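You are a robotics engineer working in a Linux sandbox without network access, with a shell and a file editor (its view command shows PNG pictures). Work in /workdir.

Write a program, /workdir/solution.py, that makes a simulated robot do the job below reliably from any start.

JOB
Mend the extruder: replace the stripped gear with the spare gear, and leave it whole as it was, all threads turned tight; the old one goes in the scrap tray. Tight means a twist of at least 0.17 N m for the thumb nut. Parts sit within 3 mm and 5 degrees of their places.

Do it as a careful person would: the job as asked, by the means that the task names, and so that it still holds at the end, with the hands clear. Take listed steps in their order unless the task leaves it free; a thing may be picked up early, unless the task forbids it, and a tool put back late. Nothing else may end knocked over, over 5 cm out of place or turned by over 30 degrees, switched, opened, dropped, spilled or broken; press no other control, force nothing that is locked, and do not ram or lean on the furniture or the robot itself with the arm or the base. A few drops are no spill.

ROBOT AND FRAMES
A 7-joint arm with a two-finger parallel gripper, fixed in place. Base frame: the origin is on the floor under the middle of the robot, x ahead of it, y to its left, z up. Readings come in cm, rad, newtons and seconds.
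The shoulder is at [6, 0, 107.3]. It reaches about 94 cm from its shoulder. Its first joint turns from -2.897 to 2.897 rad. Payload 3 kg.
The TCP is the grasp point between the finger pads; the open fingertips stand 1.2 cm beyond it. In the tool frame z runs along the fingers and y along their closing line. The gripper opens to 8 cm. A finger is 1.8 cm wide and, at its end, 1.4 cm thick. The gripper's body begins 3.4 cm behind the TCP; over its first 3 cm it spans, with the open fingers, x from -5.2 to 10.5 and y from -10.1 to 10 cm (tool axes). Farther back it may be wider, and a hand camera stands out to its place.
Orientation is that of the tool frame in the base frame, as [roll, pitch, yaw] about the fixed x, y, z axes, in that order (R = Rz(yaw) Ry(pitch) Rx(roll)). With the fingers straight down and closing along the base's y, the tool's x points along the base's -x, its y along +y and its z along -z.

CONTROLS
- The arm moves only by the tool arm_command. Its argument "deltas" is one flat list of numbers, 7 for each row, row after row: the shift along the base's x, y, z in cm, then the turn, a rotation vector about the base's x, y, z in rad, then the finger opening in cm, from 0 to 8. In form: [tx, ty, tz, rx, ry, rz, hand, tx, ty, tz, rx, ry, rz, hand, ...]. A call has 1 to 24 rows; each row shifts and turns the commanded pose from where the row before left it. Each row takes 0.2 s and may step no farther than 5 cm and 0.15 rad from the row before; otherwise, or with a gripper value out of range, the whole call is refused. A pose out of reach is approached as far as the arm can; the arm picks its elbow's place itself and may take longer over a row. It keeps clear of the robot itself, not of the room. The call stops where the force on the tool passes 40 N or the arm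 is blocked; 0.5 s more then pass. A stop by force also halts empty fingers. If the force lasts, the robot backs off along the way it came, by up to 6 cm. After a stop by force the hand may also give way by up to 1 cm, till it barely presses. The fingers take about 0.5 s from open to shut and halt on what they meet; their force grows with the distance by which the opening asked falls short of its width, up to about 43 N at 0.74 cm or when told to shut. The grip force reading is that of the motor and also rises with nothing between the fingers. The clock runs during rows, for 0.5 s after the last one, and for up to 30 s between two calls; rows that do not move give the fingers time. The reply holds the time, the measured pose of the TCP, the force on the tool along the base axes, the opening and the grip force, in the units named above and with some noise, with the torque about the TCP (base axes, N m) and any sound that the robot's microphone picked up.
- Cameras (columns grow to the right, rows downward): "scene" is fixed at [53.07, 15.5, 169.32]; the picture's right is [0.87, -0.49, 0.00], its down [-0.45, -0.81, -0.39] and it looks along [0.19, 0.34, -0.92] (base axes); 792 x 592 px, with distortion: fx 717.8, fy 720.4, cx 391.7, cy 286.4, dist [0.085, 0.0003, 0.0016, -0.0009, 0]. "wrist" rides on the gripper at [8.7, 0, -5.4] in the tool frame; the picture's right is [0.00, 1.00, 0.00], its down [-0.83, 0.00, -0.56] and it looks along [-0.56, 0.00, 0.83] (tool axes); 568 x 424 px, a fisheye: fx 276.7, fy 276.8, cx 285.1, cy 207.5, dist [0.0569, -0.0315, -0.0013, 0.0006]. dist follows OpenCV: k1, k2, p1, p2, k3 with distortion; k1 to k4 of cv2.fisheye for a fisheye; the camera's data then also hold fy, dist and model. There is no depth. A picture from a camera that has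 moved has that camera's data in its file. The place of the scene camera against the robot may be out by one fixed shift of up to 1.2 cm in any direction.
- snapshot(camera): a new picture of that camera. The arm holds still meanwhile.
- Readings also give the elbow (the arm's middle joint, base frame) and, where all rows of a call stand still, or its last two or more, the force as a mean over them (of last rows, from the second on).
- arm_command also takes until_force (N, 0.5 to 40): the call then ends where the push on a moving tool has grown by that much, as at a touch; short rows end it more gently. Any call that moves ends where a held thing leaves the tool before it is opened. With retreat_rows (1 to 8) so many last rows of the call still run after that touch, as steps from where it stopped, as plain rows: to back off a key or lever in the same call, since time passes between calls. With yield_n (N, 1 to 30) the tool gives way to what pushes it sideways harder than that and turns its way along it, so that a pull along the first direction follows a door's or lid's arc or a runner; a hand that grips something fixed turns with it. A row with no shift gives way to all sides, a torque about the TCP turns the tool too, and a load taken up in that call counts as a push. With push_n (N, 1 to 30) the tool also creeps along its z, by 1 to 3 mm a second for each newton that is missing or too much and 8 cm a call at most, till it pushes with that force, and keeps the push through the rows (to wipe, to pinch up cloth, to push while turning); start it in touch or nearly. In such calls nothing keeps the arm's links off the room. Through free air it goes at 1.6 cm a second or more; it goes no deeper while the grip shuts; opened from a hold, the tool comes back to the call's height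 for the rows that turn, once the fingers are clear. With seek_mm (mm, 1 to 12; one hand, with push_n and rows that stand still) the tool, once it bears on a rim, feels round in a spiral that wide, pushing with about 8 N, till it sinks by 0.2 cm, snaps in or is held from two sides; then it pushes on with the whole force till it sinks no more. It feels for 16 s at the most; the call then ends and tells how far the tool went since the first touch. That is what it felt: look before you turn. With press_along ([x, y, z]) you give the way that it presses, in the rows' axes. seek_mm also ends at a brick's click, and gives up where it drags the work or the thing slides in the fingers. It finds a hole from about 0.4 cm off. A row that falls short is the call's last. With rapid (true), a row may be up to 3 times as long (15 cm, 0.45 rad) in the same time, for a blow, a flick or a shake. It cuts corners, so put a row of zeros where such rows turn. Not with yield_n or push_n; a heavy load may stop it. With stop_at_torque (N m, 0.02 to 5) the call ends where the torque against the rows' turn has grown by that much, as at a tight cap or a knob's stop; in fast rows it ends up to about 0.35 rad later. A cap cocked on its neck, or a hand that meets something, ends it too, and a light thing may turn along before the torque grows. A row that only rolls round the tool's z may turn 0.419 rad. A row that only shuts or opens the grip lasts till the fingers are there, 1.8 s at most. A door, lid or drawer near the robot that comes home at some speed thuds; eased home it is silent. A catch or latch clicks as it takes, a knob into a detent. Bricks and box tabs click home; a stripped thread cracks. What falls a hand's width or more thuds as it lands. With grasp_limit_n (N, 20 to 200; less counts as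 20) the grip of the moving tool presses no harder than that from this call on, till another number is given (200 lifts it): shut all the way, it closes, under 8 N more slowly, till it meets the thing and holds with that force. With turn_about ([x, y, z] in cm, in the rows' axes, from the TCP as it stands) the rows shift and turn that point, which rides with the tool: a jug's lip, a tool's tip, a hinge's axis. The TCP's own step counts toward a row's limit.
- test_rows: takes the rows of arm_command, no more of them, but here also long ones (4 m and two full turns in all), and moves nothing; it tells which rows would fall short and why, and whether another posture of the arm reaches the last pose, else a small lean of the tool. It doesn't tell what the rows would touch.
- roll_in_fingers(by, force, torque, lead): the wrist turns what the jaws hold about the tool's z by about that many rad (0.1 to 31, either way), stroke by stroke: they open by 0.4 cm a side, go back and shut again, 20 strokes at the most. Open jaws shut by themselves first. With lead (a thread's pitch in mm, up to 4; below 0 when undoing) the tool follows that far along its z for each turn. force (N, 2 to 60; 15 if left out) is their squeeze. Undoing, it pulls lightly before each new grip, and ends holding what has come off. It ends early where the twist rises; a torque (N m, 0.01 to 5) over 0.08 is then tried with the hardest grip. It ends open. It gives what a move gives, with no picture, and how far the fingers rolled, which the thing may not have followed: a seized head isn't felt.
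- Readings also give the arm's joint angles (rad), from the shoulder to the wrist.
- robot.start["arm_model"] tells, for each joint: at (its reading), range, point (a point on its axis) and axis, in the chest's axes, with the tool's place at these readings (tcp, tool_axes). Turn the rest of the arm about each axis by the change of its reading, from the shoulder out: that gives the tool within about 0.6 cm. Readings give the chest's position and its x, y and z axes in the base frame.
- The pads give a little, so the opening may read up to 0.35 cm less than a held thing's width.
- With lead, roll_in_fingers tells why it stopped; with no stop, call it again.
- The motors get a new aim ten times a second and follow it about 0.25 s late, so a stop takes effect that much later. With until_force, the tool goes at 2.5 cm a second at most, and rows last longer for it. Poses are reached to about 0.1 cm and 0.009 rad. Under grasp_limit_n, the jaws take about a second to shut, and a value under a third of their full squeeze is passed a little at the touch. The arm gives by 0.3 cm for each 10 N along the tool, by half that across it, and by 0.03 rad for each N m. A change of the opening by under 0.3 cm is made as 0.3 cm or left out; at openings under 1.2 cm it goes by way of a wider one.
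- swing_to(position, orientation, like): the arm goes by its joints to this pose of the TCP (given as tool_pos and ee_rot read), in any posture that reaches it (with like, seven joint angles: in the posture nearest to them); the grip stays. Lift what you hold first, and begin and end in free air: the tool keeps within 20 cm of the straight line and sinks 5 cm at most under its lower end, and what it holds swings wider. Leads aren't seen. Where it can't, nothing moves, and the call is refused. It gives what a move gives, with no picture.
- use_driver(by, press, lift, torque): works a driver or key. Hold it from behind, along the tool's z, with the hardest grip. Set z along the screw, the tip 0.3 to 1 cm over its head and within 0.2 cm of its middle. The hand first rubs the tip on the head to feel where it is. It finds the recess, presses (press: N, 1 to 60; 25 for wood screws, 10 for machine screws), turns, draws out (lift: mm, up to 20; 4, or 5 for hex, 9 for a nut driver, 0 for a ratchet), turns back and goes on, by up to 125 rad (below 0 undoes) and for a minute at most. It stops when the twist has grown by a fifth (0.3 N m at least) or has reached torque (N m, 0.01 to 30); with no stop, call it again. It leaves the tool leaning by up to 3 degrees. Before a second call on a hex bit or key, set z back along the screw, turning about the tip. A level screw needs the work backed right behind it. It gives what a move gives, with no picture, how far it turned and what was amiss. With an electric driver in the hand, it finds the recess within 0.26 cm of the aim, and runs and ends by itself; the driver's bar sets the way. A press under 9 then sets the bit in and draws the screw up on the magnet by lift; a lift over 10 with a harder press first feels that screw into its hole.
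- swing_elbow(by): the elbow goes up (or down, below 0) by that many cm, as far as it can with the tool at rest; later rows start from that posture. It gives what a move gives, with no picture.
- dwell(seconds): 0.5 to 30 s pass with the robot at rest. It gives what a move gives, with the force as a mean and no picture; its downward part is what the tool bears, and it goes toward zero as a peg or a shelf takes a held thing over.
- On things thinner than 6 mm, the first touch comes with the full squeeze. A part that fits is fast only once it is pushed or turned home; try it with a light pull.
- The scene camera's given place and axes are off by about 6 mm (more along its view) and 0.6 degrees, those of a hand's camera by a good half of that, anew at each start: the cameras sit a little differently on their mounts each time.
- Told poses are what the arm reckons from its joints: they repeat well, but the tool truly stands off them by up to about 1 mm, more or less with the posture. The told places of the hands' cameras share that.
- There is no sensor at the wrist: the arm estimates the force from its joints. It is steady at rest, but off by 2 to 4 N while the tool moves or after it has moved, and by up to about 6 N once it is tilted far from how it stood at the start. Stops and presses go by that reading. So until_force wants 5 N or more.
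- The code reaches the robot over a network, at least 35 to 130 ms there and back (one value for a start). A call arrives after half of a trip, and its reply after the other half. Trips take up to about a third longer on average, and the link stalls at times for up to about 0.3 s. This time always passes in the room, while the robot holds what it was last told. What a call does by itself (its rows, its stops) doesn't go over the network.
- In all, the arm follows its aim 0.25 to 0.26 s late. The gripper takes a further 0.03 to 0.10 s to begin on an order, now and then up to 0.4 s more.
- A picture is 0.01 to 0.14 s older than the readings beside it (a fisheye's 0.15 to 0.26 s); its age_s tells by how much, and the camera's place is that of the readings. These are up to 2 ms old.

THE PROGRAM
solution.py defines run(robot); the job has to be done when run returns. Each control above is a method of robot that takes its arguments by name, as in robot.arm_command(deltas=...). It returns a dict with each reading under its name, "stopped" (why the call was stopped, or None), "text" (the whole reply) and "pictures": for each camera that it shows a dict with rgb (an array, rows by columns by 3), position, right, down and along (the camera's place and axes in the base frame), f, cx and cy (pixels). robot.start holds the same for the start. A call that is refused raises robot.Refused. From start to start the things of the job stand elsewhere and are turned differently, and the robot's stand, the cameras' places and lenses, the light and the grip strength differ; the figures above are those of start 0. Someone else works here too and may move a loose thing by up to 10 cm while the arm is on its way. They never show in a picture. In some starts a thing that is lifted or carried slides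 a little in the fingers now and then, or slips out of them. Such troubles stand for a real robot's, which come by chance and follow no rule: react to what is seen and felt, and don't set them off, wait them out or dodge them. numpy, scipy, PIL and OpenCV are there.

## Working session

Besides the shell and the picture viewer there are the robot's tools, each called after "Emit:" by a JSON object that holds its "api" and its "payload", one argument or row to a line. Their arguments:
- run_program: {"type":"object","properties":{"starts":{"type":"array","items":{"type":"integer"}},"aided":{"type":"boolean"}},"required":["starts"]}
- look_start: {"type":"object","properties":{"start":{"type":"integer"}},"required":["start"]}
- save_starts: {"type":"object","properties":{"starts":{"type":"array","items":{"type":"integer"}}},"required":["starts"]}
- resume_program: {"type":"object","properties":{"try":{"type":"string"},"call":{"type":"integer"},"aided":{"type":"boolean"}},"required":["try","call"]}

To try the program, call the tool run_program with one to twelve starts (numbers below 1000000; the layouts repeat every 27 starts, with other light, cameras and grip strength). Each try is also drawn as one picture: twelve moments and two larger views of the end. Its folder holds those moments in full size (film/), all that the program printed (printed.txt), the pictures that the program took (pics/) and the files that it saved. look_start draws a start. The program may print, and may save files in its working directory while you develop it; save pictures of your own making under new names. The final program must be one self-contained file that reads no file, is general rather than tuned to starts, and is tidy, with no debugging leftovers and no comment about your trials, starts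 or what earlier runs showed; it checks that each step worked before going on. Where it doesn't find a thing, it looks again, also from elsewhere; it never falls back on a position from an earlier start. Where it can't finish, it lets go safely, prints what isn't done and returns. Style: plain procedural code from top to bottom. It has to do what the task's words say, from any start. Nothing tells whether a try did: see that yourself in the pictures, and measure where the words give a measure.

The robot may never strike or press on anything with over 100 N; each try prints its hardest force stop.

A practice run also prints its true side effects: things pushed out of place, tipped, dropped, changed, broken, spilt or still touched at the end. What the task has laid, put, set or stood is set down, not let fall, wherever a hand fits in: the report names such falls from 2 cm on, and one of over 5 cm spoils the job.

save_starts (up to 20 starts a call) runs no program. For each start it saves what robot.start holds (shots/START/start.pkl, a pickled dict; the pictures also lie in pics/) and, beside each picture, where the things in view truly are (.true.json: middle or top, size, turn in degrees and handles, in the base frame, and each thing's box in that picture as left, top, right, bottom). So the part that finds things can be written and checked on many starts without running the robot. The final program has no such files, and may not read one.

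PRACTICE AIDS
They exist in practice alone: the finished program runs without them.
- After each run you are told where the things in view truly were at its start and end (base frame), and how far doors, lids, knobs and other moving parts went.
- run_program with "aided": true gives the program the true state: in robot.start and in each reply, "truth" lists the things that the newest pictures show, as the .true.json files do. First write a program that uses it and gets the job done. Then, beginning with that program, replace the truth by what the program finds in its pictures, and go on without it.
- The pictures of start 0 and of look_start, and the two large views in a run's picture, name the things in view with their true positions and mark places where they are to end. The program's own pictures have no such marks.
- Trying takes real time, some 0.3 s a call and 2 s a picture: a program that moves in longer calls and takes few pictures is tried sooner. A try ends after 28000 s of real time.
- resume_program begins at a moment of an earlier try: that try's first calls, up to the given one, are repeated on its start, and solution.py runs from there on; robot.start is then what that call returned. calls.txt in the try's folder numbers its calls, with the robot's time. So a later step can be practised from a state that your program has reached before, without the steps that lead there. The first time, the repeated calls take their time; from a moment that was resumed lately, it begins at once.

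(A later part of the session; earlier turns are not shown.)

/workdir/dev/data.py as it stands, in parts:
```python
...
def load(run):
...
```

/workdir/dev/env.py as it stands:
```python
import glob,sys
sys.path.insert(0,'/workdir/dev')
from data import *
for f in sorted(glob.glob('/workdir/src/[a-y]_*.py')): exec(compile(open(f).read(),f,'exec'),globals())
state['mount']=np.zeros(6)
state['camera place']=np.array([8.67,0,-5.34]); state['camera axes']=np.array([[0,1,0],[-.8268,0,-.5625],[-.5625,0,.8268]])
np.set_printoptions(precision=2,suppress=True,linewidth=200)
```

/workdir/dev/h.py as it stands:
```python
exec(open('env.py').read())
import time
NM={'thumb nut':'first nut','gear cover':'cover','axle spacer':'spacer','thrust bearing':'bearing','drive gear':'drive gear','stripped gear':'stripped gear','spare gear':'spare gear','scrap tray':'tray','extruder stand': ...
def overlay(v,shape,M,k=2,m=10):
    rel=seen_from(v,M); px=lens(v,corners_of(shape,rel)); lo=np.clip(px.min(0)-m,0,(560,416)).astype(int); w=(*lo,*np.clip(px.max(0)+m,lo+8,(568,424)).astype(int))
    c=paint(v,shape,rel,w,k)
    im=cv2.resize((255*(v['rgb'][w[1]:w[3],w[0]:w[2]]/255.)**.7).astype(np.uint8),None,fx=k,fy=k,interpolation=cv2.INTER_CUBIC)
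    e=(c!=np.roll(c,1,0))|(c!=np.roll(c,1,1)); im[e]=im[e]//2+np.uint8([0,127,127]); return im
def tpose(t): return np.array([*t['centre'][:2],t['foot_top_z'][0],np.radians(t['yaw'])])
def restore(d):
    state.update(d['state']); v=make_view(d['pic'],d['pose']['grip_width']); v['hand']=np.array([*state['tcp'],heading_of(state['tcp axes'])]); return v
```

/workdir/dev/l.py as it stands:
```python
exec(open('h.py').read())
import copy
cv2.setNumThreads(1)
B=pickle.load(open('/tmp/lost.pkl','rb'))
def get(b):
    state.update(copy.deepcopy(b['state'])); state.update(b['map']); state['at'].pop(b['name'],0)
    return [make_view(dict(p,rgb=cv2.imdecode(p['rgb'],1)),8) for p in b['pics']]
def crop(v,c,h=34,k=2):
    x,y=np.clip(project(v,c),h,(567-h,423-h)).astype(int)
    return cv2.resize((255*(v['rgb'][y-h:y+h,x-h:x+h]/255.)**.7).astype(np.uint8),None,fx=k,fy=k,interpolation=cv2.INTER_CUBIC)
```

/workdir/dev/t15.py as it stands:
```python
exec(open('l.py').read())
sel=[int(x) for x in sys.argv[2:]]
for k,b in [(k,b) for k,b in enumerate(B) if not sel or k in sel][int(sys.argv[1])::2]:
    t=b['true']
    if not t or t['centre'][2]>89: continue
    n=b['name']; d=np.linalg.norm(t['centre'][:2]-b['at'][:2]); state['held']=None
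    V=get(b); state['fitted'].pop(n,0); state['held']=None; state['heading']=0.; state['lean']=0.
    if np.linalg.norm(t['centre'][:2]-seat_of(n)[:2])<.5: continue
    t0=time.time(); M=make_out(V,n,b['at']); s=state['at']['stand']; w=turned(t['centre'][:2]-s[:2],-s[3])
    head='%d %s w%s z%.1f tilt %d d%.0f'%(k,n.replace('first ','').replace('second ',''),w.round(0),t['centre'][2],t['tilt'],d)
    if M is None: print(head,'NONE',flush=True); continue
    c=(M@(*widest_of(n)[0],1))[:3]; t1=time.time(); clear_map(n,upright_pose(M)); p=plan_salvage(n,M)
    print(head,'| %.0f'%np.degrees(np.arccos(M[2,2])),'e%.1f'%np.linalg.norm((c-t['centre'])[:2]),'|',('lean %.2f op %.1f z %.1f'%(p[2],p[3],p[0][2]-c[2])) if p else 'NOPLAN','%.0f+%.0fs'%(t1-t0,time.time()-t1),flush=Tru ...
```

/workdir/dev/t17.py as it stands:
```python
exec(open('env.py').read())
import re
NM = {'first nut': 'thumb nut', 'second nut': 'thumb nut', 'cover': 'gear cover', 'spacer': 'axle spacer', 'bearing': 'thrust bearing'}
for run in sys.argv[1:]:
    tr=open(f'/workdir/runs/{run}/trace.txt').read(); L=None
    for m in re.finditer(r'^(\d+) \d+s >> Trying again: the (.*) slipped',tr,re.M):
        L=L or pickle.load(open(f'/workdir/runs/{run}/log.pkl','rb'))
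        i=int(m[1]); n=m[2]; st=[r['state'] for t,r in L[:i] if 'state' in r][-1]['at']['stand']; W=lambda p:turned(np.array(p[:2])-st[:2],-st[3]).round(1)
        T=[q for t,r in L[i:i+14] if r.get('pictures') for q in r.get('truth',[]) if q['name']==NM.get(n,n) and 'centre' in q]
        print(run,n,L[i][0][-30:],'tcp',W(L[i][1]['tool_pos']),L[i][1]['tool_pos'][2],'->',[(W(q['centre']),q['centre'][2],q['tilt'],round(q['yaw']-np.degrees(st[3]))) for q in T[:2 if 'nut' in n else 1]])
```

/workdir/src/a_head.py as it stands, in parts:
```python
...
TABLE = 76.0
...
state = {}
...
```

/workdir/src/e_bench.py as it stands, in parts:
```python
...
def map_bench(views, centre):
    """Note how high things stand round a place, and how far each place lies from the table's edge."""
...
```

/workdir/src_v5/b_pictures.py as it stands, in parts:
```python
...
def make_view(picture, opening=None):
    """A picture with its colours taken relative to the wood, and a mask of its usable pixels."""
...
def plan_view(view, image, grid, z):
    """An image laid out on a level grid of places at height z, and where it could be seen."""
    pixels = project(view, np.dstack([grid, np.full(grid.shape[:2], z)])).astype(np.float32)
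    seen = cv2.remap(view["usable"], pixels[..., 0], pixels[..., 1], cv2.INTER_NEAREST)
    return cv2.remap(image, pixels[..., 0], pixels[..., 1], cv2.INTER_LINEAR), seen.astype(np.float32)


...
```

Emit:
{"api": "run_program", "payload": {
  "starts": [82,84,87,88,89,91,92,93,96,97,100,102],
  "aided": true
}}

```text
start 82: the program ran to its end; ended at 1089 s after 552 calls; force stops 0; side effects: none; picture: runs/016_start82/film.png
truly, at the start (base frame, cm): extruder stand middle [50.6, 49.6, 81.5], turned -23.0 degrees; motor pinion middle [47.1, 51.1, 82.5], turned -23.0 degrees; spare gear middle [62.1, 24.0, 77.0], turned 65.0 degrees; drive gear middle [52.9, 48.6, 82.8], turned -23.0 degrees; gear cover middle [50.6, 49.6, 85.5], turned -23.0 degrees; thumb nut middle [44.7, 52.2, 86.6], turned -23.0 degrees; thumb nut middle [56.5, 47.1, 86.6], turned -23.0 degrees; stripped gear middle [49.9, 50.0, 82.6], turned -23.0 degrees; scrap tray top [32.5, 59.4, 76.4], turned -45.0 degrees; scrap tray middle [32.5, 59.4, 77.2], turned -45.0 degrees; orange filament spool middle [24.0, 73.5, 79.1], turned -30.0 degrees
truly, at the end (base frame, cm): extruder stand middle [50.7, 49.7, 81.5], turned -23.0 degrees; motor pinion middle [47.2, 51.2, 82.5], turned -24.0 degrees; spare gear middle [50.0, 50.0, 82.6], turned 158.0 degrees; drive gear middle [53.0, 48.7, 82.8], turned -23.0 degrees; gear cover middle [50.7, 49.7, 85.5], turned -23.0 degrees; thumb nut middle [44.8, 52.2, 86.6], turned 38.0 degrees; thumb nut middle [56.5, 47.2, 86.6], turned 44.0 degrees; stripped gear middle [32.5, 59.4, 77.4], turned -44.0 degrees; scrap tray top [32.5, 59.4, 76.4], turned -45.0 degrees; scrap tray middle [32.5, 59.4, 77.2], turned -45.0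 degrees; tangled failed print middle [69.6, 47.1, 76.7], turned -45.0 degrees; bed up button middle [76.9, 49.2, 81.2], slid to -0.0 (shut 0.0, open 0.2); bed down button middle [79.1, 47.0, 81.2], slid to -0.0 (shut 0.0, open 0.2); extruder leaflet middle [64.3, 74.4, 89.3], turned -41.0 degrees; motors free button middle [81.4, 44.8, 81.2], slid to -0.0 (shut 0.0, open 0.2)
truly, parts that move: kitchen scale tare button slides from 0 (shut) to 2 (open) mm: -0 at the start, -0 to -0 on the way, -0 at the end; bed down button slides from 0 (shut) to 2 (open) mm: -0 at the start, -0 to -0 on the way, -0 at the end; bed up button slides from 0 (shut) to 2 (open) mm: -0 at the start, -0 to -0 on the way, -0 at the end; motors free button slides from 0 (shut) to 2 (open) mm: -0 at the start, -0 to -0 on the way, -0 at the end; stop button slides from 0 (shut) to 2 (open) mm: -0 at the start, -0 to -0 on the way, -0 at the end; fan dial turns from -60 (shut) to 60 (open) degrees: -60 at the start, -60 to -60 on the way, -60 at the end; file dial turns from -30 (shut) to 30 (open) degrees: -30 at the start, -30 to -30 on the way, -30 at the end; home button slides from 0 (shut) to 2 (open) mm: -0 at the start, -0 to -0 on the way, -0 at the end
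The extruder is mended.
real 1681 cpu 75 sim 1089 calls 553

start 84: the program ran to its end; ended at 1191 s after 590 calls; force stops 0; side effects: none; picture: runs/016_start84/film.png
truly, at the start (base frame, cm): extruder stand middle [39.4, 67.9, 81.5], turned -38.0 degrees; motor pinion middle [36.4, 70.3, 82.5], turned -38.0 degrees; spare gear middle [51.9, 41.7, 77.0], turned -159.0 degrees; drive gear middle [41.3, 66.3, 82.8], turned -38.0 degrees; gear cover middle [39.4, 67.9, 85.5], turned -38.0 degrees; thumb nut middle [34.3, 71.9, 86.6], turned -38.0 degrees; thumb nut middle [44.4, 63.9, 86.6], turned -38.0 degrees; stripped gear middle [38.7, 68.4, 82.6], turned -38.0 degrees; scrap tray top [28.6, 57.4, 76.4], turned -160.0 degrees
truly, at the end (base frame, cm): extruder stand middle [39.3, 67.8, 81.5], turned -39.0 degrees; motor pinion middle [36.4, 70.2, 82.5], turned -39.0 degrees; spare gear middle [38.7, 68.4, 82.6], turned -92.0 degrees; drive gear middle [41.3, 66.3, 82.8], turned -41.0 degrees; gear cover middle [39.4, 67.8, 85.5], turned -39.0 degrees; thumb nut middle [34.3, 71.9, 86.6], turned 21.0 degrees; thumb nut middle [44.3, 63.8, 86.6], turned 75.0 degrees; stripped gear middle [28.6, 57.4, 77.4], turned -101.0 degrees; scrap tray top [28.6, 57.4, 76.4], turned -160.0 degrees; scrap tray middle [28.6, 57.4, 77.2], turned -160.0 degrees; tangled failed print middle [59.0, 57.6, 76.7], turned -45.0 degrees; bed up button middle [66.3, 59.8, 81.2], slid to -0.0 (shut 0.0, open 0.2)
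truly, parts that move: bed up button slides from 0 (shut) to 2 (open) mm: -0 at the start, -0 to -0 on the way, -0 at the end; bed down button slides from 0 (shut) to 2 (open) mm: -0 at the start, -0 to -0 on the way, -0 at the end; motors free button slides from 0 (shut) to 2 (open) mm: -0 at the start, -0 to -0 on the way, -0 at the end; stop button slides from 0 (shut) to 2 (open) mm: -0 at the start, -0 to -0 on the way, -0 at the end; fan dial turns from -60 (shut) to 60 (open) degrees: -60 at the start, -60 to -60 on the way, -60 at the end; file dial turns from -30 (shut) to 30 (open) degrees: -30 at the start, -30 to -30 on the way, -30 at the end; home button slides from 0 (shut) to 2 (open) mm: -0 at the start, -0 to -0 on the way, -0 at the end; kitchen scale tare button slides from 0 (shut) to 2 (open) mm: -0 at the start, -0 to -0 on the way, -0 at the end
The extruder is mended.
real 1784 cpu 73 sim 1191 calls 591

start 87: the program ran to its end; ended at 1175 s after 607 calls; force stops 0; side effects: none; picture: runs/016_start87/film.png
truly, at the start (base frame, cm): extruder stand middle [51.7, 47.9, 81.5], turned 9.0 degrees; motor pinion middle [47.9, 47.3, 82.5], turned 9.0 degrees; spare gear middle [65.7, 39.6, 77.0], turned -110.0 degrees; drive gear middle [54.2, 48.3, 82.8], turned 9.0 degrees; axle spacer middle [50.9, 47.8, 84.3], turned 9.0 degrees; thrust bearing middle [54.2, 48.3, 84.5], turned 9.0 degrees; gear cover middle [51.7, 47.9, 85.5], turned 9.0 degrees; thumb nut middle [45.4, 46.9, 86.6], turned 9.0 degrees; thumb nut middle [58.0, 48.9, 86.6], turned 9.0 degrees; stripped gear middle [50.9, 47.8, 82.6], turned 9.0 degrees; scrap tray top [32.5, 59.4, 76.4], turned -45.0 degrees
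truly, at the end (base frame, cm): extruder stand middle [51.6, 47.7, 81.5], turned 11.0 degrees; motor pinion middle [47.9, 47.0, 82.5], turned 9.0 degrees; spare gear middle [50.9, 47.5, 82.6], turned 101.0 degrees; drive gear middle [54.1, 48.2, 82.8], turned 10.0 degrees; gear cover middle [51.6, 47.7, 85.5], turned 11.0 degrees; thumb nut middle [45.3, 46.5, 86.6], turned 77.0 degrees; thumb nut middle [57.9, 48.9, 86.6], turned 126.0 degrees; stripped gear middle [32.5, 59.4, 77.4], turned 135.0 degrees; scrap tray top [32.5, 59.4, 76.4], turned -45.0 degrees; scrap tray middle [32.5, 59.4, 77.2], turned -45.0 degrees; tangled failed print middle [69.7, 47.0, 76.7], turned -45.0 degrees; bed up button middle [76.9, 49.2, 81.2], slid to -0.0 (shut 0.0, open 0.2); bed down button middle [79.2, 47.0, 81.2], slid to -0.0 (shut 0.0, open 0.2); motors free button middle [81.4, 44.8, 81.2], slid to -0.0 (shut 0.0, open 0.2); home button middle [80.2, 52.5, 81.2], slid to -0.0 (shut 0.0, open 0.2)
truly, parts that move: kitchen scale tare button slides from 0 (shut) to 2 (open) mm: -0 at the start, -0 to -0 on the way, -0 at the end; fan dial turns from -60 (shut) to 60 (open) degrees: -60 at the start, -60 to -60 on the way, -60 at the end; motors free button slides from 0 (shut) to 2 (open) mm: -0 at the start, -0 to -0 on the way, -0 at the end; bed down button slides from 0 (shut) to 2 (open) mm: -0 at the start, -0 to -0 on the way, -0 at the end; stop button slides from 0 (shut) to 2 (open) mm: -0 at the start, -0 to -0 on the way, -0 at the end; bed up button slides from 0 (shut) to 2 (open) mm: -0 at the start, -0 to -0 on the way, -0 at the end; file dial turns from -30 (shut) to 30 (open) degrees: -30 at the start, -30 to -30 on the way, -30 at the end; home button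 slides from 0 (shut) to 2 (open) mm: -0 at the start, -0 to -0 on the way, -0 at the end
Trying again: the cover has to be gripped anew.
The extruder is mended.
real 1750 cpu 81 sim 1175 calls 608

start 88: the program ran to its end; ended at 1091 s after 545 calls; force stops 0; side effects: none; picture: runs/016_start88/film.png
truly, at the start (base frame, cm): extruder stand middle [52.6, 41.2, 81.5], turned -28.0 degrees; motor pinion middle [49.2, 42.9, 82.5], turned -28.0 degrees; spare gear middle [68.7, 37.6, 77.0], turned 31.0 degrees; drive gear middle [54.8, 40.0, 82.8], turned -28.0 degrees; gear cover middle [52.6, 41.2, 85.5], turned -28.0 degrees; thumb nut middle [46.9, 44.2, 86.6], turned -28.0 degrees; thumb nut middle [58.2, 38.2, 86.6], turned -28.0 degrees; stripped gear middle [51.9, 41.5, 82.6], turned -28.0 degrees; scrap tray top [39.6, 52.3, 76.4], turned -45.0 degrees; scrap tray middle [39.6, 52.3, 77.2], turned -45.0 degrees
truly, at the end (base frame, cm): extruder stand middle [52.6, 41.0, 81.5], turned -27.0 degrees; motor pinion middle [49.2, 42.8, 82.5], turned -27.0 degrees; spare gear middle [51.9, 41.4, 82.6], turned -1.0 degrees; drive gear middle [54.8, 39.9, 82.8], turned -37.0 degrees; gear cover middle [52.6, 41.1, 85.5], turned -27.0 degrees; thumb nut middle [46.9, 43.9, 86.6], turned 41.0 degrees; thumb nut middle [58.3, 38.1, 86.6], turned 71.0 degrees; stripped gear middle [39.6, 51.1, 77.4], turned -75.0 degrees; scrap tray top [39.6, 52.3, 76.4], turned -45.0 degrees; scrap tray middle [39.6, 52.3, 77.2], turned -45.0 degrees; tangled failed print middle [76.7, 40.0, 76.7], turned -45.0 degrees; orange filament spool middle [31.1, 66.5, 79.1], turned -30.0 degrees; bed up button middle [84.0, 42.1, 81.2], slid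 to -0.0 (shut 0.0, open 0.2)
truly, parts that move: kitchen scale tare button slides from 0 (shut) to 2 (open) mm: -0 at the start, -0 to -0 on the way, -0 at the end; bed up button slides from 0 (shut) to 2 (open) mm: -0 at the start, -0 to -0 on the way, -0 at the end; bed down button slides from 0 (shut) to 2 (open) mm: -0 at the start, -0 to -0 on the way, -0 at the end; motors free button slides from 0 (shut) to 2 (open) mm: -0 at the start, -0 to -0 on the way, -0 at the end; stop button slides from 0 (shut) to 2 (open) mm: -0 at the start, -0 to -0 on the way, -0 at the end; fan dial turns from -60 (shut) to 60 (open) degrees: -60 at the start, -60 to -60 on the way, -60 at the end; file dial turns from -30 (shut) to 30 (open) degrees: -30 at the start, -30 to -30 on the way, -30 at the end; home button slides from 0 (shut) to 2 (open) mm: -0 at the start, -0 to -0 on the way, -0 at the end
The extruder is mended.
real 1664 cpu 76 sim 1091 calls 546

start 89: the program ran to its end; ended at 1138 s after 563 calls; force stops 0; side effects: none; picture: runs/016_start89/film.png
truly, at the start (base frame, cm): extruder stand middle [61.1, 52.4, 81.5], turned -69.0 degrees; motor pinion middle [59.7, 55.9, 82.5], turned -69.0 degrees; spare gear middle [71.6, 38.1, 77.0], turned -30.0 degrees; drive gear middle [62.0, 50.0, 82.8], turned -69.0 degrees; gear cover middle [61.1, 52.4, 85.5], turned -69.0 degrees; thumb nut middle [58.8, 58.4, 86.6], turned -69.0 degrees; thumb nut middle [63.3, 46.4, 86.6], turned -69.0 degrees; stripped gear middle [60.8, 53.1, 82.6], turned -69.0 degrees; scrap tray top [39.6, 59.4, 76.4], turned -45.0 degrees; scrap tray middle [39.6, 59.4, 77.2], turned -45.0 degrees; orange filament spool middle [31.1, 73.6, 79.1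], turned -30.0 degrees
truly, at the end (base frame, cm): extruder stand middle [61.0, 52.3, 81.5], turned -69.0 degrees; motor pinion middle [59.6, 55.9, 82.5], turned -69.0 degrees; spare gear middle [60.7, 53.1, 82.6], turned -5.0 degrees; drive gear middle [62.0, 50.0, 82.8], turned -68.0 degrees; gear cover middle [61.1, 52.3, 85.5], turned -69.0 degrees; thumb nut middle [58.7, 58.3, 86.6], turned -21.0 degrees; thumb nut middle [63.3, 46.4, 86.6], turned 47.0 degrees; stripped gear middle [39.5, 59.5, 77.4], turned -45.0 degrees; scrap tray top [39.6, 59.4, 76.4], turned -45.0 degrees; scrap tray middle [39.6, 59.4, 77.2], turned -45.0 degrees; tangled failed print middle [76.7, 47.1, 76.7], turned -45.0 degrees
truly, parts that move: kitchen scale tare button slides from 0 (shut) to 2 (open) mm: -0 at the start, -0 to -0 on the way, -0 at the end; bed down button slides from 0 (shut) to 2 (open) mm: -0 at the start, -0 to -0 on the way, -0 at the end; motors free button slides from 0 (shut) to 2 (open) mm: -0 at the start, -0 to -0 on the way, -0 at the end; bed up button slides from 0 (shut) to 2 (open) mm: -0 at the start, -0 to -0 on the way, -0 at the end; fan dial turns from -60 (shut) to 60 (open) degrees: -60 at the start, -60 to -60 on the way, -60 at the end; stop button slides from 0 (shut) to 2 (open) mm: -0 at the start, -0 to -0 on the way, -0 at the end; file dial turns from -30 (shut) to 30 (open) degrees: -30 at the start, -30 to -30 on the way, -30 at the end; home button slides from 0 (shut) to 2 (open) mm: -0 at the start, -0 to -0 on the way, -0 at the end
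The extruder is mended.
real 1775 cpu 73 sim 1138 calls 564

start 91: the program ran to its end; ended at 1096 s after 550 calls; force stops 0; side effects: none; picture: runs/016_start91/film.png
truly, at the start (base frame, cm): extruder stand middle [59.5, 50.8, 81.5], turned -77.0 degrees; motor pinion middle [58.6, 54.5, 82.5], turned -77.0 degrees; spare gear middle [52.4, 29.4, 77.0], turned 162.0 degrees; drive gear middle [60.1, 48.4, 82.8], turned -77.0 degrees; gear cover middle [59.5, 50.8, 85.5], turned -77.0 degrees; thumb nut middle [58.0, 57.1, 86.6], turned -77.0 degrees; thumb nut middle [60.9, 44.6, 86.6], turned -77.0 degrees; stripped gear middle [59.3, 51.6, 82.6], turned -77.0 degrees; scrap tray top [44.3, 47.2, 76.4], turned -128.0 degrees; file dial middle [68.6, 8.8, 81.8], turned to -30.0 degrees (shut -30.0, open 30.0); fan dial middle [68.6, 12.4, 81.8], turned to -60.0 degrees (shut -60.0, open 60.0); stop button middle [69.2, 16.0, 81.2], slid to -0.0 (shut 0.0, open 0.2); motors free button middle [69.2, 19.1, 81.2], slid to -0.0 (shut 0.0, open 0.2); bed down button middle [69.2, 22.3, 81.2], slid to -0.0 (shut 0.0, open 0.2)
truly, at the end (base frame, cm): extruder stand middle [59.2, 50.8, 81.5], turned -80.0 degrees; motor pinion middle [58.6, 54.5, 82.5], turned -80.0 degrees; spare gear middle [59.1, 51.6, 82.6], turned -80.0 degrees; drive gear middle [59.7, 48.3, 82.8], turned -80.0 degrees; gear cover middle [59.2, 50.8, 85.5], turned -79.0 degrees; thumb nut middle [58.1, 57.1, 86.6], turned -4.0 degrees; thumb nut middle [60.4, 44.5, 86.6], turned -19.0 degrees; stripped gear middle [44.4, 47.2, 77.4], turned -128.0 degrees; scrap tray top [44.3, 47.2, 76.4], turned -128.0 degrees; scrap tray middle [44.3, 47.2, 77.2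], turned -128.0 degrees; tangled failed print middle [62.5, 29.0, 76.7], turned -90.0 degrees; bed up button middle [69.2, 25.4, 81.2], slid to -0.0 (shut 0.0, open 0.2); bed down button middle [69.2, 22.3, 81.2], slid to -0.0 (shut 0.0, open 0.2); motors free button middle [69.2, 19.1, 81.2], slid to -0.0 (shut 0.0, open 0.2); home button middle [73.8, 25.4, 81.2], slid to -0.0 (shut 0.0, open 0.2); heat button middle [73.8, 22.3, 81.2], slid to -0.0 (shut 0.0, open 0.2)
truly, parts that move: file dial turns from -30 (shut) to 30 (open) degrees: -30 at the start, -30 to -30 on the way, -30 at the end; fan dial turns from -60 (shut) to 60 (open) degrees: -60 at the start, -60 to -60 on the way, -60 at the end; stop button slides from 0 (shut) to 2 (open) mm: -0 at the start, -0 to -0 on the way, -0 at the end; motors free button slides from 0 (shut) to 2 (open) mm: -0 at the start, -0 to -0 on the way, -0 at the end; bed down button slides from 0 (shut) to 2 (open) mm: -0 at the start, -0 to -0 on the way, -0 at the end; bed up button slides from 0 (shut) to 2 (open) mm: -0 at the start, -0 to -0 on the way, -0 at the end; home button slides from 0 (shut) to 2 (open) mm: -0 at the start, -0 to -0 on the way, -0 at the end; heat button slides from 0 (shut) to 2 (open) mm: -0 at the start, -0 to -0 on the way, -0 at the end
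Trying again: the fingers did not get hold of the spare gear.
The extruder is mended.
real 1644 cpu 72 sim 1096 calls 551

start 92: the program ran to its end; ended at 1104 s after 560 calls; force stops 0; side effects: none; picture: runs/016_start92/film.png
truly, at the start (base frame, cm): extruder stand middle [52.2, 60.9, 81.5], turned -35.0 degrees; motor pinion middle [49.0, 63.1, 82.5], turned -35.0 degrees; spare gear middle [64.1, 50.7, 77.0], turned -36.0 degrees; drive gear middle [54.2, 59.5, 82.8], turned -35.0 degrees; gear cover middle [52.2, 60.9, 85.5], turned -35.0 degrees; thumb nut middle [46.9, 64.6, 86.6], turned -35.0 degrees; thumb nut middle [57.4, 57.2, 86.6], turned -35.0 degrees; stripped gear middle [51.5, 61.4, 82.6], turned -35.0 degrees; scrap tray top [36.1, 70.0, 76.4], turned -45.0 degrees; scrap tray middle [36.1, 70.0, 77.2], turned -45.0 degrees
truly, at the end (base frame, cm): extruder stand middle [52.1, 60.6, 81.5], turned -36.0 degrees; motor pinion middle [49.0, 62.9, 82.5], turned -36.0 degrees; spare gear middle [51.5, 61.1, 82.6], turned -10.0 degrees; drive gear middle [54.2, 59.1, 82.8], turned 11.0 degrees; gear cover middle [52.1, 60.6, 85.5], turned -36.0 degrees; thumb nut middle [46.9, 64.4, 86.6], turned 8.0 degrees; thumb nut middle [57.3, 56.8, 86.6], turned 72.0 degrees; stripped gear middle [36.8, 69.5, 77.4], turned -44.0 degrees; scrap tray top [36.1, 70.0, 76.4], turned -45.0 degrees; scrap tray middle [36.1, 70.0, 77.2], turned -45.0 degrees
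truly, parts that move: bed down button slides from 0 (shut) to 2 (open) mm: -0 at the start, -0 to -0 on the way, -0 at the end; motors free button slides from 0 (shut) to 2 (open) mm: -0 at the start, -0 to -0 on the way, -0 at the end; bed up button slides from 0 (shut) to 2 (open) mm: -0 at the start, -0 to -0 on the way, -0 at the end; fan dial turns from -60 (shut) to 60 (open) degrees: -60 at the start, -60 to -60 on the way, -60 at the end; stop button slides from 0 (shut) to 2 (open) mm: -0 at the start, -0 to -0 on the way, -0 at the end; file dial turns from -30 (shut) to 30 (open) degrees: -30 at the start, -30 to -30 on the way, -30 at the end; home button slides from 0 (shut) to 2 (open) mm: -0 at the start, -0 to -0 on the way, -0 at the end; kitchen scale tare button slides from 0 (shut) to 2 (open) mm: -0 at the start, -0 to -0 on the way, -0 at the end
The extruder is mended.
real 1732 cpu 71 sim 1104 calls 561

start 93: the program ran to its end; ended at 1088 s after 538 calls; force stops 0; side effects: none; picture: runs/016_start93/film.png
truly, at the start (base frame, cm): extruder stand middle [64.9, 47.8, 81.5], turned -43.0 degrees; motor pinion middle [62.1, 50.4, 82.5], turned -43.0 degrees; spare gear middle [55.0, 39.9, 77.0], turned -168.0 degrees; drive gear middle [66.8, 46.1, 82.8], turned -43.0 degrees; gear cover middle [64.9, 47.8, 85.5], turned -43.0 degrees; thumb nut middle [60.2, 52.2, 86.6], turned -43.0 degrees; thumb nut middle [69.6, 43.4, 86.6], turned -43.0 degrees; stripped gear middle [64.3, 48.3, 82.6], turned -43.0 degrees; scrap tray top [43.1, 55.9, 76.4], turned -45.0 degrees
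truly, at the end (base frame, cm): extruder stand middle [65.2, 47.9, 81.5], turned -43.0 degrees; motor pinion middle [62.4, 50.5, 82.5], turned -43.0 degrees; spare gear middle [64.6, 48.5, 82.6], turned -43.0 degrees; drive gear middle [67.0, 46.2, 82.8], turned -31.0 degrees; gear cover middle [65.2, 47.9, 85.5], turned -43.0 degrees; thumb nut middle [60.5, 52.3, 86.6], turned -5.0 degrees; thumb nut middle [69.8, 43.6, 86.6], turned 61.0 degrees; stripped gear middle [43.1, 56.0, 77.4], turned -45.0 degrees; scrap tray top [43.1, 55.9, 76.4], turned -45.0 degrees; scrap tray middle [43.1, 55.9, 77.2], turned -45.0 degrees; tangled failed print middle [80.3, 43.5, 76.7], turned -45.0 degrees
truly, parts that move: kitchen scale tare button slides from 0 (shut) to 2 (open) mm: -0 at the start, -0 to -0 on the way, -0 at the end; bed up button slides from 0 (shut) to 2 (open) mm: -0 at the start, -0 to -0 on the way, -0 at the end; bed down button slides from 0 (shut) to 2 (open) mm: -0 at the start, -0 to -0 on the way, -0 at the end; motors free button slides from 0 (shut) to 2 (open) mm: -0 at the start, -0 to -0 on the way, -0 at the end; fan dial turns from -60 (shut) to 60 (open) degrees: -60 at the start, -60 to -60 on the way, -60 at the end; stop button slides from 0 (shut) to 2 (open) mm: -0 at the start, -0 to -0 on the way, -0 at the end; file dial turns from -30 (shut) to 30 (open) degrees: -30 at the start, -30 to -30 on the way, -30 at the end; home button slides from 0 (shut) to 2 (open) mm: -0 at the start, -0 to -0 on the way, -0 at the end
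The extruder is mended.
real 1734 cpu 73 sim 1088 calls 539

start 96: the program ran to its end; ended at 1373 s after 675 calls; force stops 0; side effects: none; picture: runs/016_start96/film.png
truly, at the start (base frame, cm): extruder stand middle [41.1, 64.8, 81.5], turned -46.0 degrees; motor pinion middle [38.4, 67.6, 82.5], turned -46.0 degrees; spare gear middle [52.6, 34.4, 77.0], turned 121.0 degrees; drive gear middle [42.9, 63.0, 82.8], turned -46.0 degrees; axle spacer middle [40.5, 65.4, 84.3], turned -46.0 degrees; thrust bearing middle [42.9, 63.0, 84.5], turned -46.0 degrees; gear cover middle [41.1, 64.8, 85.5], turned -46.0 degrees; thumb nut middle [36.6, 69.4, 86.6], turned -46.0 degrees; thumb nut middle [45.6, 60.3, 86.6], turned -46.0 degrees; stripped gear middle [40.5, 65.4, 82.6], turned -46.0 degrees; scrap tray top [32.9, 46.6, 76.4], turned 44.0 degrees; scrap tray middle [32.9, 46.6, 77.2], turned 44.0 degrees
truly, at the end (base frame, cm): extruder stand middle [41.0, 64.8, 81.5], turned -45.0 degrees; motor pinion middle [38.3, 67.5, 82.5], turned -45.0 degrees; spare gear middle [40.4, 65.4, 82.6], turned 44.0 degrees; drive gear middle [42.8, 63.0, 82.8], turned -45.0 degrees; gear cover middle [41.0, 64.8, 85.5], turned -45.0 degrees; thumb nut middle [36.5, 69.3, 86.6], turned 6.0 degrees; thumb nut middle [45.5, 60.3, 86.6], turned 158.0 degrees; stripped gear middle [32.9, 46.7, 77.4], turned -106.0 degrees; scrap tray top [32.9, 46.6, 76.4], turned 44.0 degrees; scrap tray middle [32.9, 46.6, 77.2], turned 44.0 degrees; tangled failed print middle [59.0, 50.6, 76.7], turned -45.0 degrees; bed up button middle [66.3, 52.8, 81.2], slid to -0.0 (shut 0.0, open 0.2); extruder leaflet middle [55.3, 78.8, 89.3], turned -55.0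 degrees; orange filament spool middle [13.4, 77.1, 79.1], turned -30.0 degrees; bed down button middle [68.5, 50.6, 81.2], slid to -0.0 (shut 0.0, open 0.2); home button middle [69.6, 56.0, 81.2], slid to -0.0 (shut 0.0, open 0.2)
truly, parts that move: kitchen scale tare button slides from 0 (shut) to 2 (open) mm: -0 at the start, -0 to -0 on the way, -0 at the end; bed up button slides from 0 (shut) to 2 (open) mm: -0 at the start, -0 to -0 on the way, -0 at the end; bed down button slides from 0 (shut) to 2 (open) mm: -0 at the start, -0 to -0 on the way, -0 at the end; motors free button slides from 0 (shut) to 2 (open) mm: -0 at the start, -0 to -0 on the way, -0 at the end; stop button slides from 0 (shut) to 2 (open) mm: -0 at the start, -0 to -0 on the way, -0 at the end; fan dial turns from -60 (shut) to 60 (open) degrees: -60 at the start, -60 to -60 on the way, -60 at the end; home button slides from 0 (shut) to 2 (open) mm: -0 at the start, -0 to -0 on the way, -0 at the end; heat button slides from 0 (shut) to 2 (open) mm: -0 at the start, -0 to -0 on the way, -0 at the end
Trying again: the spare gear slipped from the fingers.
Trying again: the spare gear has to be gripped anew.
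Trying again: the cover has to be gripped anew.
The extruder is mended.
real 1897 cpu 88 sim 1373 calls 676

start 97: the program ran to its end; ended at 1125 s after 564 calls; force stops 0; side effects: none; picture: runs/016_start97/film.png
truly, at the start (base frame, cm): extruder stand middle [60.0, 38.4, 81.5], turned -34.0 degrees; motor pinion middle [56.9, 40.5, 82.5], turned -34.0 degrees; spare gear middle [44.5, 26.7, 77.0], turned -10.0 degrees; drive gear middle [62.2, 36.9, 82.8], turned -34.0 degrees; gear cover middle [60.0, 38.4, 85.5], turned -34.0 degrees; thumb nut middle [54.7, 41.9, 86.6], turned -34.0 degrees; thumb nut middle [65.4, 34.8, 86.6], turned -34.0 degrees; stripped gear middle [59.4, 38.8, 82.6], turned -34.0 degrees; scrap tray top [66.2, 16.4, 76.4], turned 36.0 degrees; scrap tray middle [66.2, 16.4, 77.2], turned 36.0 degrees
truly, at the end (base frame, cm): extruder stand middle [59.9, 38.2, 81.5], turned -32.0 degrees; motor pinion middle [56.7, 40.3, 82.5], turned -32.0 degrees; spare gear middle [59.3, 38.7, 82.6], turned 148.0 degrees; drive gear middle [62.1, 36.9, 82.8], turned -43.0 degrees; gear cover middle [60.0, 38.2, 85.5], turned -32.0 degrees; thumb nut middle [54.5, 41.6, 86.6], turned 43.0 degrees; thumb nut middle [65.3, 34.8, 86.6], turned 34.0 degrees; stripped gear middle [66.2, 16.4, 77.4], turned -144.0 degrees; scrap tray top [66.2, 16.4, 76.4], turned 36.0 degrees; orange filament spool middle [34.6, 48.8, 79.1], turned -30.0 degrees; scrap tray middle [66.2, 16.4, 77.2], turned 36.0 degrees; extruder leaflet middle [75.8, 50.4, 89.3], turned -48.0 degrees; kitchen scale tare button middle [48.0, 60.0, 77.9], slid to -0.0 (shut 0.0, open 0.2); tangled failed print middle [80.3, 22.3, 76.7], turned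 -45.0 degrees; bed up button middle [87.5, 24.5, 81.2], slid to -0.0 (shut 0.0, open 0.2)
truly, parts that move: kitchen scale tare button slides from 0 (shut) to 2 (open) mm: -0 at the start, -0 to -0 on the way, -0 at the end; bed up button slides from 0 (shut) to 2 (open) mm: -0 at the start, -0 to -0 on the way, -0 at the end; bed down button slides from 0 (shut) to 2 (open) mm: -0 at the start, -0 to -0 on the way, -0 at the end; motors free button slides from 0 (shut) to 2 (open) mm: -0 at the start, -0 to -0 on the way, -0 at the end; home button slides from 0 (shut) to 2 (open) mm: -0 at the start, -0 to -0 on the way, -0 at the end; stop button slides from 0 (shut) to 2 (open) mm: -0 at the start, -0 to -0 on the way, -0 at the end; heat button slides from 0 (shut) to 2 (open) mm: -0 at the start, -0 to -0 on the way, -0 at the end
The extruder is mended.
real 1762 cpu 76 sim 1125 calls 565

start 100: the program ran to its end; ended at 1101 s after 560 calls; force stops 0; side effects: none; picture: runs/016_start100/film.png
truly, at the start (base frame, cm): extruder stand middle [55.0, 53.4, 81.5], turned -46.0 degrees; motor pinion middle [52.3, 56.2, 82.5], turned -46.0 degrees; spare gear middle [66.8, 31.5, 77.0], turned 72.0 degrees; drive gear middle [56.7, 51.6, 82.8], turned -46.0 degrees; gear cover middle [55.0, 53.4, 85.5], turned -46.0 degrees; thumb nut middle [50.5, 58.0, 86.6], turned -46.0 degrees; thumb nut middle [59.4, 48.8, 86.6], turned -46.0 degrees; stripped gear middle [54.4, 54.0, 82.6], turned -46.0 degrees; scrap tray top [32.5, 59.4, 76.4], turned -45.0 degrees; scrap tray middle [32.5, 59.4, 77.2], turned -45.0 degrees; orange filament spool middle [24.0, 73.5, 79.1], turned -30.0 degrees
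truly, at the end (base frame, cm): extruder stand middle [54.8, 53.3, 81.5], turned -45.0 degrees; motor pinion middle [52.2, 56.0, 82.5], turned -46.0 degrees; spare gear middle [54.3, 53.8, 82.6], turned -133.0 degrees; drive gear middle [56.6, 51.5, 82.8], turned -45.0 degrees; gear cover middle [54.8, 53.3, 85.5], turned -45.0 degrees; thumb nut middle [50.3, 57.8, 86.6], turned 25.0 degrees; thumb nut middle [59.4, 48.7, 86.6], turned 11.0 degrees; stripped gear middle [33.0, 58.9, 77.4], turned -60.0 degrees; scrap tray top [32.5, 59.4, 76.4], turned -45.0 degrees; scrap tray middle [32.5, 59.4, 77.2], turned -45.0 degrees; tangled failed print middle [69.6, 47.1, 76.7], turned -45.0 degrees; bed up button middle [76.9, 49.2, 81.2], slid to -0.0 (shut 0.0, open 0.2); bed down button middle [79.1, 47.0, 81.2], slid to -0.0 (shut 0.0, open 0.2); extruder leaflet middle [63.7, 74.3, 89.3], turned -43.0 degrees; motors free button middle [81.4, 44.8, 81.2], slid to -0.0 (shut 0.0, open 0.2)
truly, parts that move: kitchen scale tare button slides from 0 (shut) to 2 (open) mm: -0 at the start, -0 to -0 on the way, -0 at the end; bed down button slides from 0 (shut) to 2 (open) mm: -0 at the start, -0 to -0 on the way, -0 at the end; bed up button slides from 0 (shut) to 2 (open) mm: -0 at the start, -0 to -0 on the way, -0 at the end; heat button slides from 0 (shut) to 2 (open) mm: -0 at the start, -0 to -0 on the way, -0 at the end; feed button slides from 0 (shut) to 2 (open) mm: -0 at the start, -0 to -0 on the way, -0 at the end; home button slides from 0 (shut) to 2 (open) mm: -0 at the start, -0 to -0 on the way, -0 at the end; print button slides from 0 (shut) to 2 (open) mm: -0 at the start, -0 to -0 on the way, -0 at the end; motors free button slides from 0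 (shut) to 2 (open) mm: -0 at the start, -0 to -0 on the way, -0 at the end
The extruder is mended.
real 1712 cpu 74 sim 1101 calls 561

start 102: the program ran to its end; ended at 353 s after 146 calls; force stops 0; side effects: none; picture: runs/016_start102/film.png
truly, at the start (base frame, cm): extruder stand middle [59.7, 51.1, 81.5], turned 11.0 degrees; motor pinion middle [56.0, 50.4, 82.5], turned 11.0 degrees; spare gear middle [63.3, 35.5, 77.0], turned 126.0 degrees; drive gear middle [62.2, 51.6, 82.8], turned 11.0 degrees; gear cover middle [59.7, 51.1, 85.5], turned 11.0 degrees; thumb nut middle [53.4, 49.9, 86.6], turned 11.0 degrees; thumb nut middle [66.0, 52.3, 86.6], turned 11.0 degrees; stripped gear middle [59.0, 50.9, 82.6], turned 11.0 degrees; scrap tray top [39.6, 59.4, 76.4], turned -45.0 degrees
truly, at the end (base frame, cm): extruder stand middle [59.7, 51.0, 81.5], turned 11.0 degrees; motor pinion middle [56.0, 50.3, 82.5], turned 11.0 degrees; spare gear middle [63.3, 35.5, 77.0], turned 126.0 degrees; drive gear middle [62.2, 51.5, 82.8], turned 11.0 degrees; axle spacer middle [59.0, 50.9, 84.3], turned 11.0 degrees; thrust bearing middle [62.2, 51.5, 84.5], turned 11.0 degrees; gear cover middle [59.8, 51.1, 85.5], turned 11.0 degrees; thumb nut middle [56.4, 38.8, 76.7], turned 60.0 degrees; thumb nut middle [43.4, 70.7, 76.7], turned -117.0 degrees; stripped gear middle [59.0, 50.9, 82.6], turned 11.0 degrees; scrap tray top [39.6, 59.4, 76.4], turned -45.0 degrees; scrap tray middle [39.6, 59.4, 77.2], turned -45.0 degrees; orange filament spool middle [31.1, 73.5, 79.1], turned -30.0 degrees; kitchen scale tare button middle [44.5, 84.8, 77.9], slid to -0.0 (shut 0.0, open 0.2); extruder leaflet middle [72.3,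 75.0, 89.3], turned -46.0 degrees; kitchen scale middle [46.7, 94.8, 76.9], turned -45.0 degrees
truly, parts that move: kitchen scale tare button slides from 0 (shut) to 2 (open) mm: -0 at the start, -0 to -0 on the way, -0 at the end; bed down button slides from 0 (shut) to 2 (open) mm: -0 at the start, -0 to -0 on the way, -0 at the end; motors free button slides from 0 (shut) to 2 (open) mm: -0 at the start, -0 to -0 on the way, -0 at the end; bed up button slides from 0 (shut) to 2 (open) mm: -0 at the start, -0 to -0 on the way, -0 at the end; fan dial turns from -60 (shut) to 60 (open) degrees: -60 at the start, -60 to -60 on the way, -60 at the end; stop button slides from 0 (shut) to 2 (open) mm: -0 at the start, -0 to -0 on the way, -0 at the end; file dial turns from -30 (shut) to 30 (open) degrees: -30 at the start, -30 to -30 on the way, -30 at the end; home button slides from 0 (shut) to 2 (open) mm: -0 at the start, -0 to -0 on the way, -0 at the end
Trying again: the second nut slipped from the fingers.
Giving up: the hand cannot get at the fallen second nut.
Not done: the stripped gear is not in the tray; the spare gear is not fitted; the first nut is not fitted; the second nut is not fitted; the first nut is not tight; the second nut is not tight.
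real 663 cpu 47 sim 353 calls 147
```

```bash
cd /workdir && cp -r src src_v6
tail -14 runs/016_start102/trace.txt | cut -c1-210; cd dev; python3 t17.py 016_start102 016_start96; grep -A22 'slipped' ../runs/016_start96/trace.txt | cut -c1-170
```

```text
78 192s touch park:first nut/feel_for_table goal 77.16 [56.42 38.86 77.54] [-0.8, 1.1, 1.4]
81 194s sight first nut OK z 84 share 0.82 [56.47 38.9  76.   -0.28] err [ 0.08 -0.09] yaw -0.0 tilt 0.0
81 194s done park first nut  [56.42 38.89 83.53] 
86 204s sight stand OK z 91 share 0.56 [59.76 51.08 76.    0.2 ] err [0.06 0.03] yaw 0.7 tilt 0.0
119 294s done undo_nut second nut  [66.05 52.23 89.08] 
120 295s done take_off second nut  [66.06 52.21 91.01] 
120 295s parking second nut (array([49.1, 65.3, 77.6]), '3.40 lean 0.00')
123 302s !! park:second nut/travel/move stopped in row 10: the held thing left the tool; the commanded pose is now the measured one {'heard': 'thud'}
123 304s >> Trying again: the second nut slipped from the fingers.
135 327s fallen? second nut [43.5 70.8 76.8  0. ] -> [43.4 70.6 77. ] tilt 4 share 0.95 TRUE [43.4, 70.7, 76.7] foot 76.0 tilt 0
145 350s fallen? second nut [43.4 70.6 76.8  0. ] -> [43.5 70.7 76.9] tilt 1 share 0.93 TRUE [43.4, 70.7, 76.7] foot 76.0 tilt 0
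145 350s salvage second nut None
145 350s >> Giving up: the hand cannot get at the fallen second nut.
146 353s >> Not done: the stripped gear is not in the tray; the spare gear is not fitted; the first nut is not fitted; the second nut is not fitted; the first nut is not tight; the second nut is not tight.
016_start102 second nut park:second nut/travel/move tcp [-7.6 15.8] 91.01 -> [(array([ -5.7, -11.5]), 76.7, 0, 49), (array([-12.1,  22.4]), 76.7, 0, -128)]
016_start96 spare gear ear/over_seat/travel/rise/move tcp [ 29.8 -13.2] 90.64 -> [(array([ 30.3, -13.3]), 77.0, 0, -193)]
270 570s >> Trying again: the spare gear slipped from the fingers.
281 588s fallen? spare gear [53.  33.9 76.8  0. ] -> [52.9 33.9 76.5] tilt 1 share 0.91 TRUE [52.9, 33.9, 77.0] foot 76.0 tilt 0
281 588s salvage spare gear (array([52.9, 33.9, 78.5]), array([1.18, 0.  , 3.4 ]))
291 615s parking spare gear (array([35.5, 56.4, 78.4]), '0.79 lean 0.00')
299 633s touch retrieve/lay_down/feel_for_table goal 77.73 [35.51 56.41 78.55] [0.5, 0.0, 0.6]
301 636s done lay_down spare gear  [35.51 56.33 91.01] 
310 652s onseat spare gear 4 None share -0.61 TRUE [35.5, 56.4, 77.0] foot 76.0 tilt 0
310 652s fallen? spare gear [35.5 56.4 76.8  0. ] -> [35.5 56.4 76.5] tilt 0 share 0.93 TRUE [35.5, 56.4, 77.0] foot 76.0 tilt 0
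310 652s done retrieve spare gear  [36.79 57.93 92.04] 
314 663s sight spare gear OK z 91 share 0.84 [35.54 56.42 76.    0.17] err [ 0.04 -0.03] yaw 0.5 tilt 0.0
321 676s sight spare gear OK z 85 share 0.82 [35.52 56.48 76.    0.16] err [-0.06 -0.07] yaw 0.4 tilt 0.0
327 686s done pick_up spare gear  [35.15 56.33 78.62] 
329 692s parking spare gear (array([34.8, 55.7, 78.6]), '0.79 lean -0.30')
337 710s touch put_on:spare gear/park:spare gear/feel_for_table goal 77.81 [34.72 55.6  79.3 ] [0.7, -1.2, 1.8]
340 713s sight spare gear OK z 85 share 0.80 [34.38 55.1  76.   -2.62] err [-0.01  0.01] yaw -0.2 tilt 0.0
340 713s done park spare gear  [34.73 55.64 85.35] 
340 713s >> Trying again: the spare gear has to be gripped anew.
347 723s sight spare gear OK z 91 share 0.89 [34.41 55.1  76.   -2.62] err [ 0.01 -0.01] yaw -0.1 tilt 0.0
352 731s sight spare gear OK z 84 share 0.58 [34.4  55.09 76.   -2.62] err [-0.01 -0.01] yaw -0.1 tilt 0.0
358 741s done pick_up spare gear  [34.35 55.05 78.34] 
365 753s sight stand OK z 91 share 0.65 [41.1  64.85 76.    5.49] err [-0.06 -0.09] yaw 0.6 tilt 0.0
371 766s touch put_on:spare gear/thread_on goal 83.30 [40.56 65.39 83.93] [1.1, 1.1, -0.1]
371 766s done thread_on spare gear 0.0 [40.56 65.39 83.93] 
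```

View /workdir/runs/016_start102/film.png

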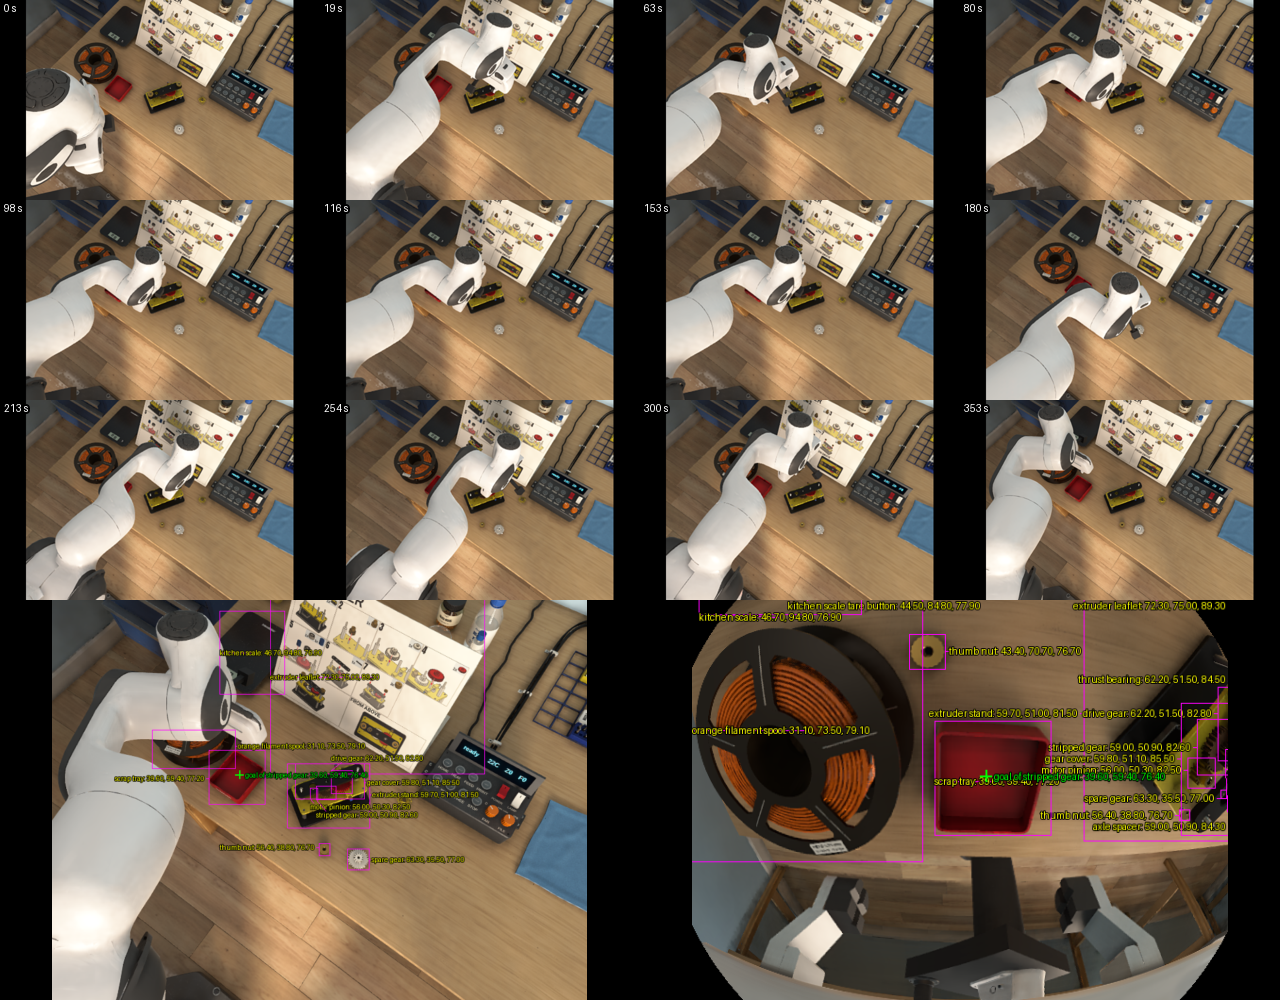

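```bash
cd /workdir/dev && cat data.py | head -30 && cat > t18.py <<'EOF'
exec(open('h.py').read())
def agree_heights(views, grid, thr):
    heights=np.zeros(grid.shape[:2]); 
    blurred=[cv2.GaussianBlur(v['tint']*np.float32([2,2,1]),(0,0),1.5) for v in views]
    for z in np.arange(0,18.):
        T,S=map(np.array,zip(*[plan_view(v,b,grid,TABLE+z) for v,b in zip(views,blurred)]))
        S=S[...,None]; n=S.sum(0); mean=(T*S).sum(0)/np.maximum(n,1)
        var=(((T-mean)**2*S).sum(0)/np.maximum(n-1,1)).sum(-1)
        var=cv2.GaussianBlur(np.sqrt(var),(0,0),1.0)
        heights[(var<thr)]=z+1
    return heights
ims=[]
for run in sys.argv[1:]:
    D=load(run); first=[d for d in D if 'get_to_know' in d['tag']][-10:]
    st=[d for d in D if 'need' in d['tag'] or d['tag'].startswith('find')][0]['state']; state.update(st); state['at']=dict(st['at'])
    V=[make_view(d['pic'],8) for d in first]; map_bench(V,st['at']['stand']); g=state['grid']
    col=lambda H:cv2.applyColorMap(np.uint8(np.clip(H*14,0,255)),cv2.COLORMAP_TURBO)[::-1]
    row=[plan_view(V[1],V[1]['rgb'][...,::-1].copy(),g,TABLE)[0][::-1],col(state['heights'])]+[col(np.minimum(state['heights'],agree_heights(V,g,t))) for t in (.25,.4)]
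    ims.append(np.hstack([cv2.resize(i[20:-40,20:-20],None,fx=1.8,fy=1.8,interpolation=0) for i in row]))
cv2.imwrite('/tmp/o.png',np.vstack(ims))
EOF
python3 t18.py 016_start102 016_start97 016_start91
```

```text
import pickle, numpy as np, cv2
def load(run):
    L=pickle.load(open(f'/workdir/runs/{run}/log.pkl','rb'))
    out=[]; last=None
    for i,(t,r) in enumerate(L):
        if 'tool_pos' in r: last=r
        if r.get('pictures'):
            for cam,pic in r['pictures'].items():
                if pic['rgb'].ndim<3: pic=dict(pic,rgb=cv2.imdecode(pic['rgb'],1))
                out.append(dict(i=i,tag=t,cam=cam,pic=pic,truth=r.get('truth',[]),pose=last,state=r.get('state')))
    return out
def th(d,name):
    return [t for t in d['truth'] if t['name']==name and 'centre' in t]
def tile(ims,cols,path,scale=1):
    ims=[np.dstack([i]*3) if i.ndim==2 else i for i in ims]
    ims=[np.clip(i,0,255).astype(np.uint8) for i in ims]
    h=max(i.shape[0] for i in ims); w=max(i.shape[1] for i in ims)
    ims=[np.pad(i,((0,h-i.shape[0]+2),(0,w-i.shape[1]+2),(0,0))) for i in ims]
    while len(ims)%cols: ims.append(ims[0]*0)
    im=np.vstack([np.hstack(ims[k:k+cols]) for k in range(0,len(ims),cols)])
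    if scale!=1: im=cv2.resize(im,None,fx=scale,fy=scale,interpolation=cv2.INTER_AREA if scale<1 else cv2.INTER_CUBIC)
    cv2.imwrite(path,im[...,::-1],[cv2.IMWRITE_JPEG_QUALITY,92])
```

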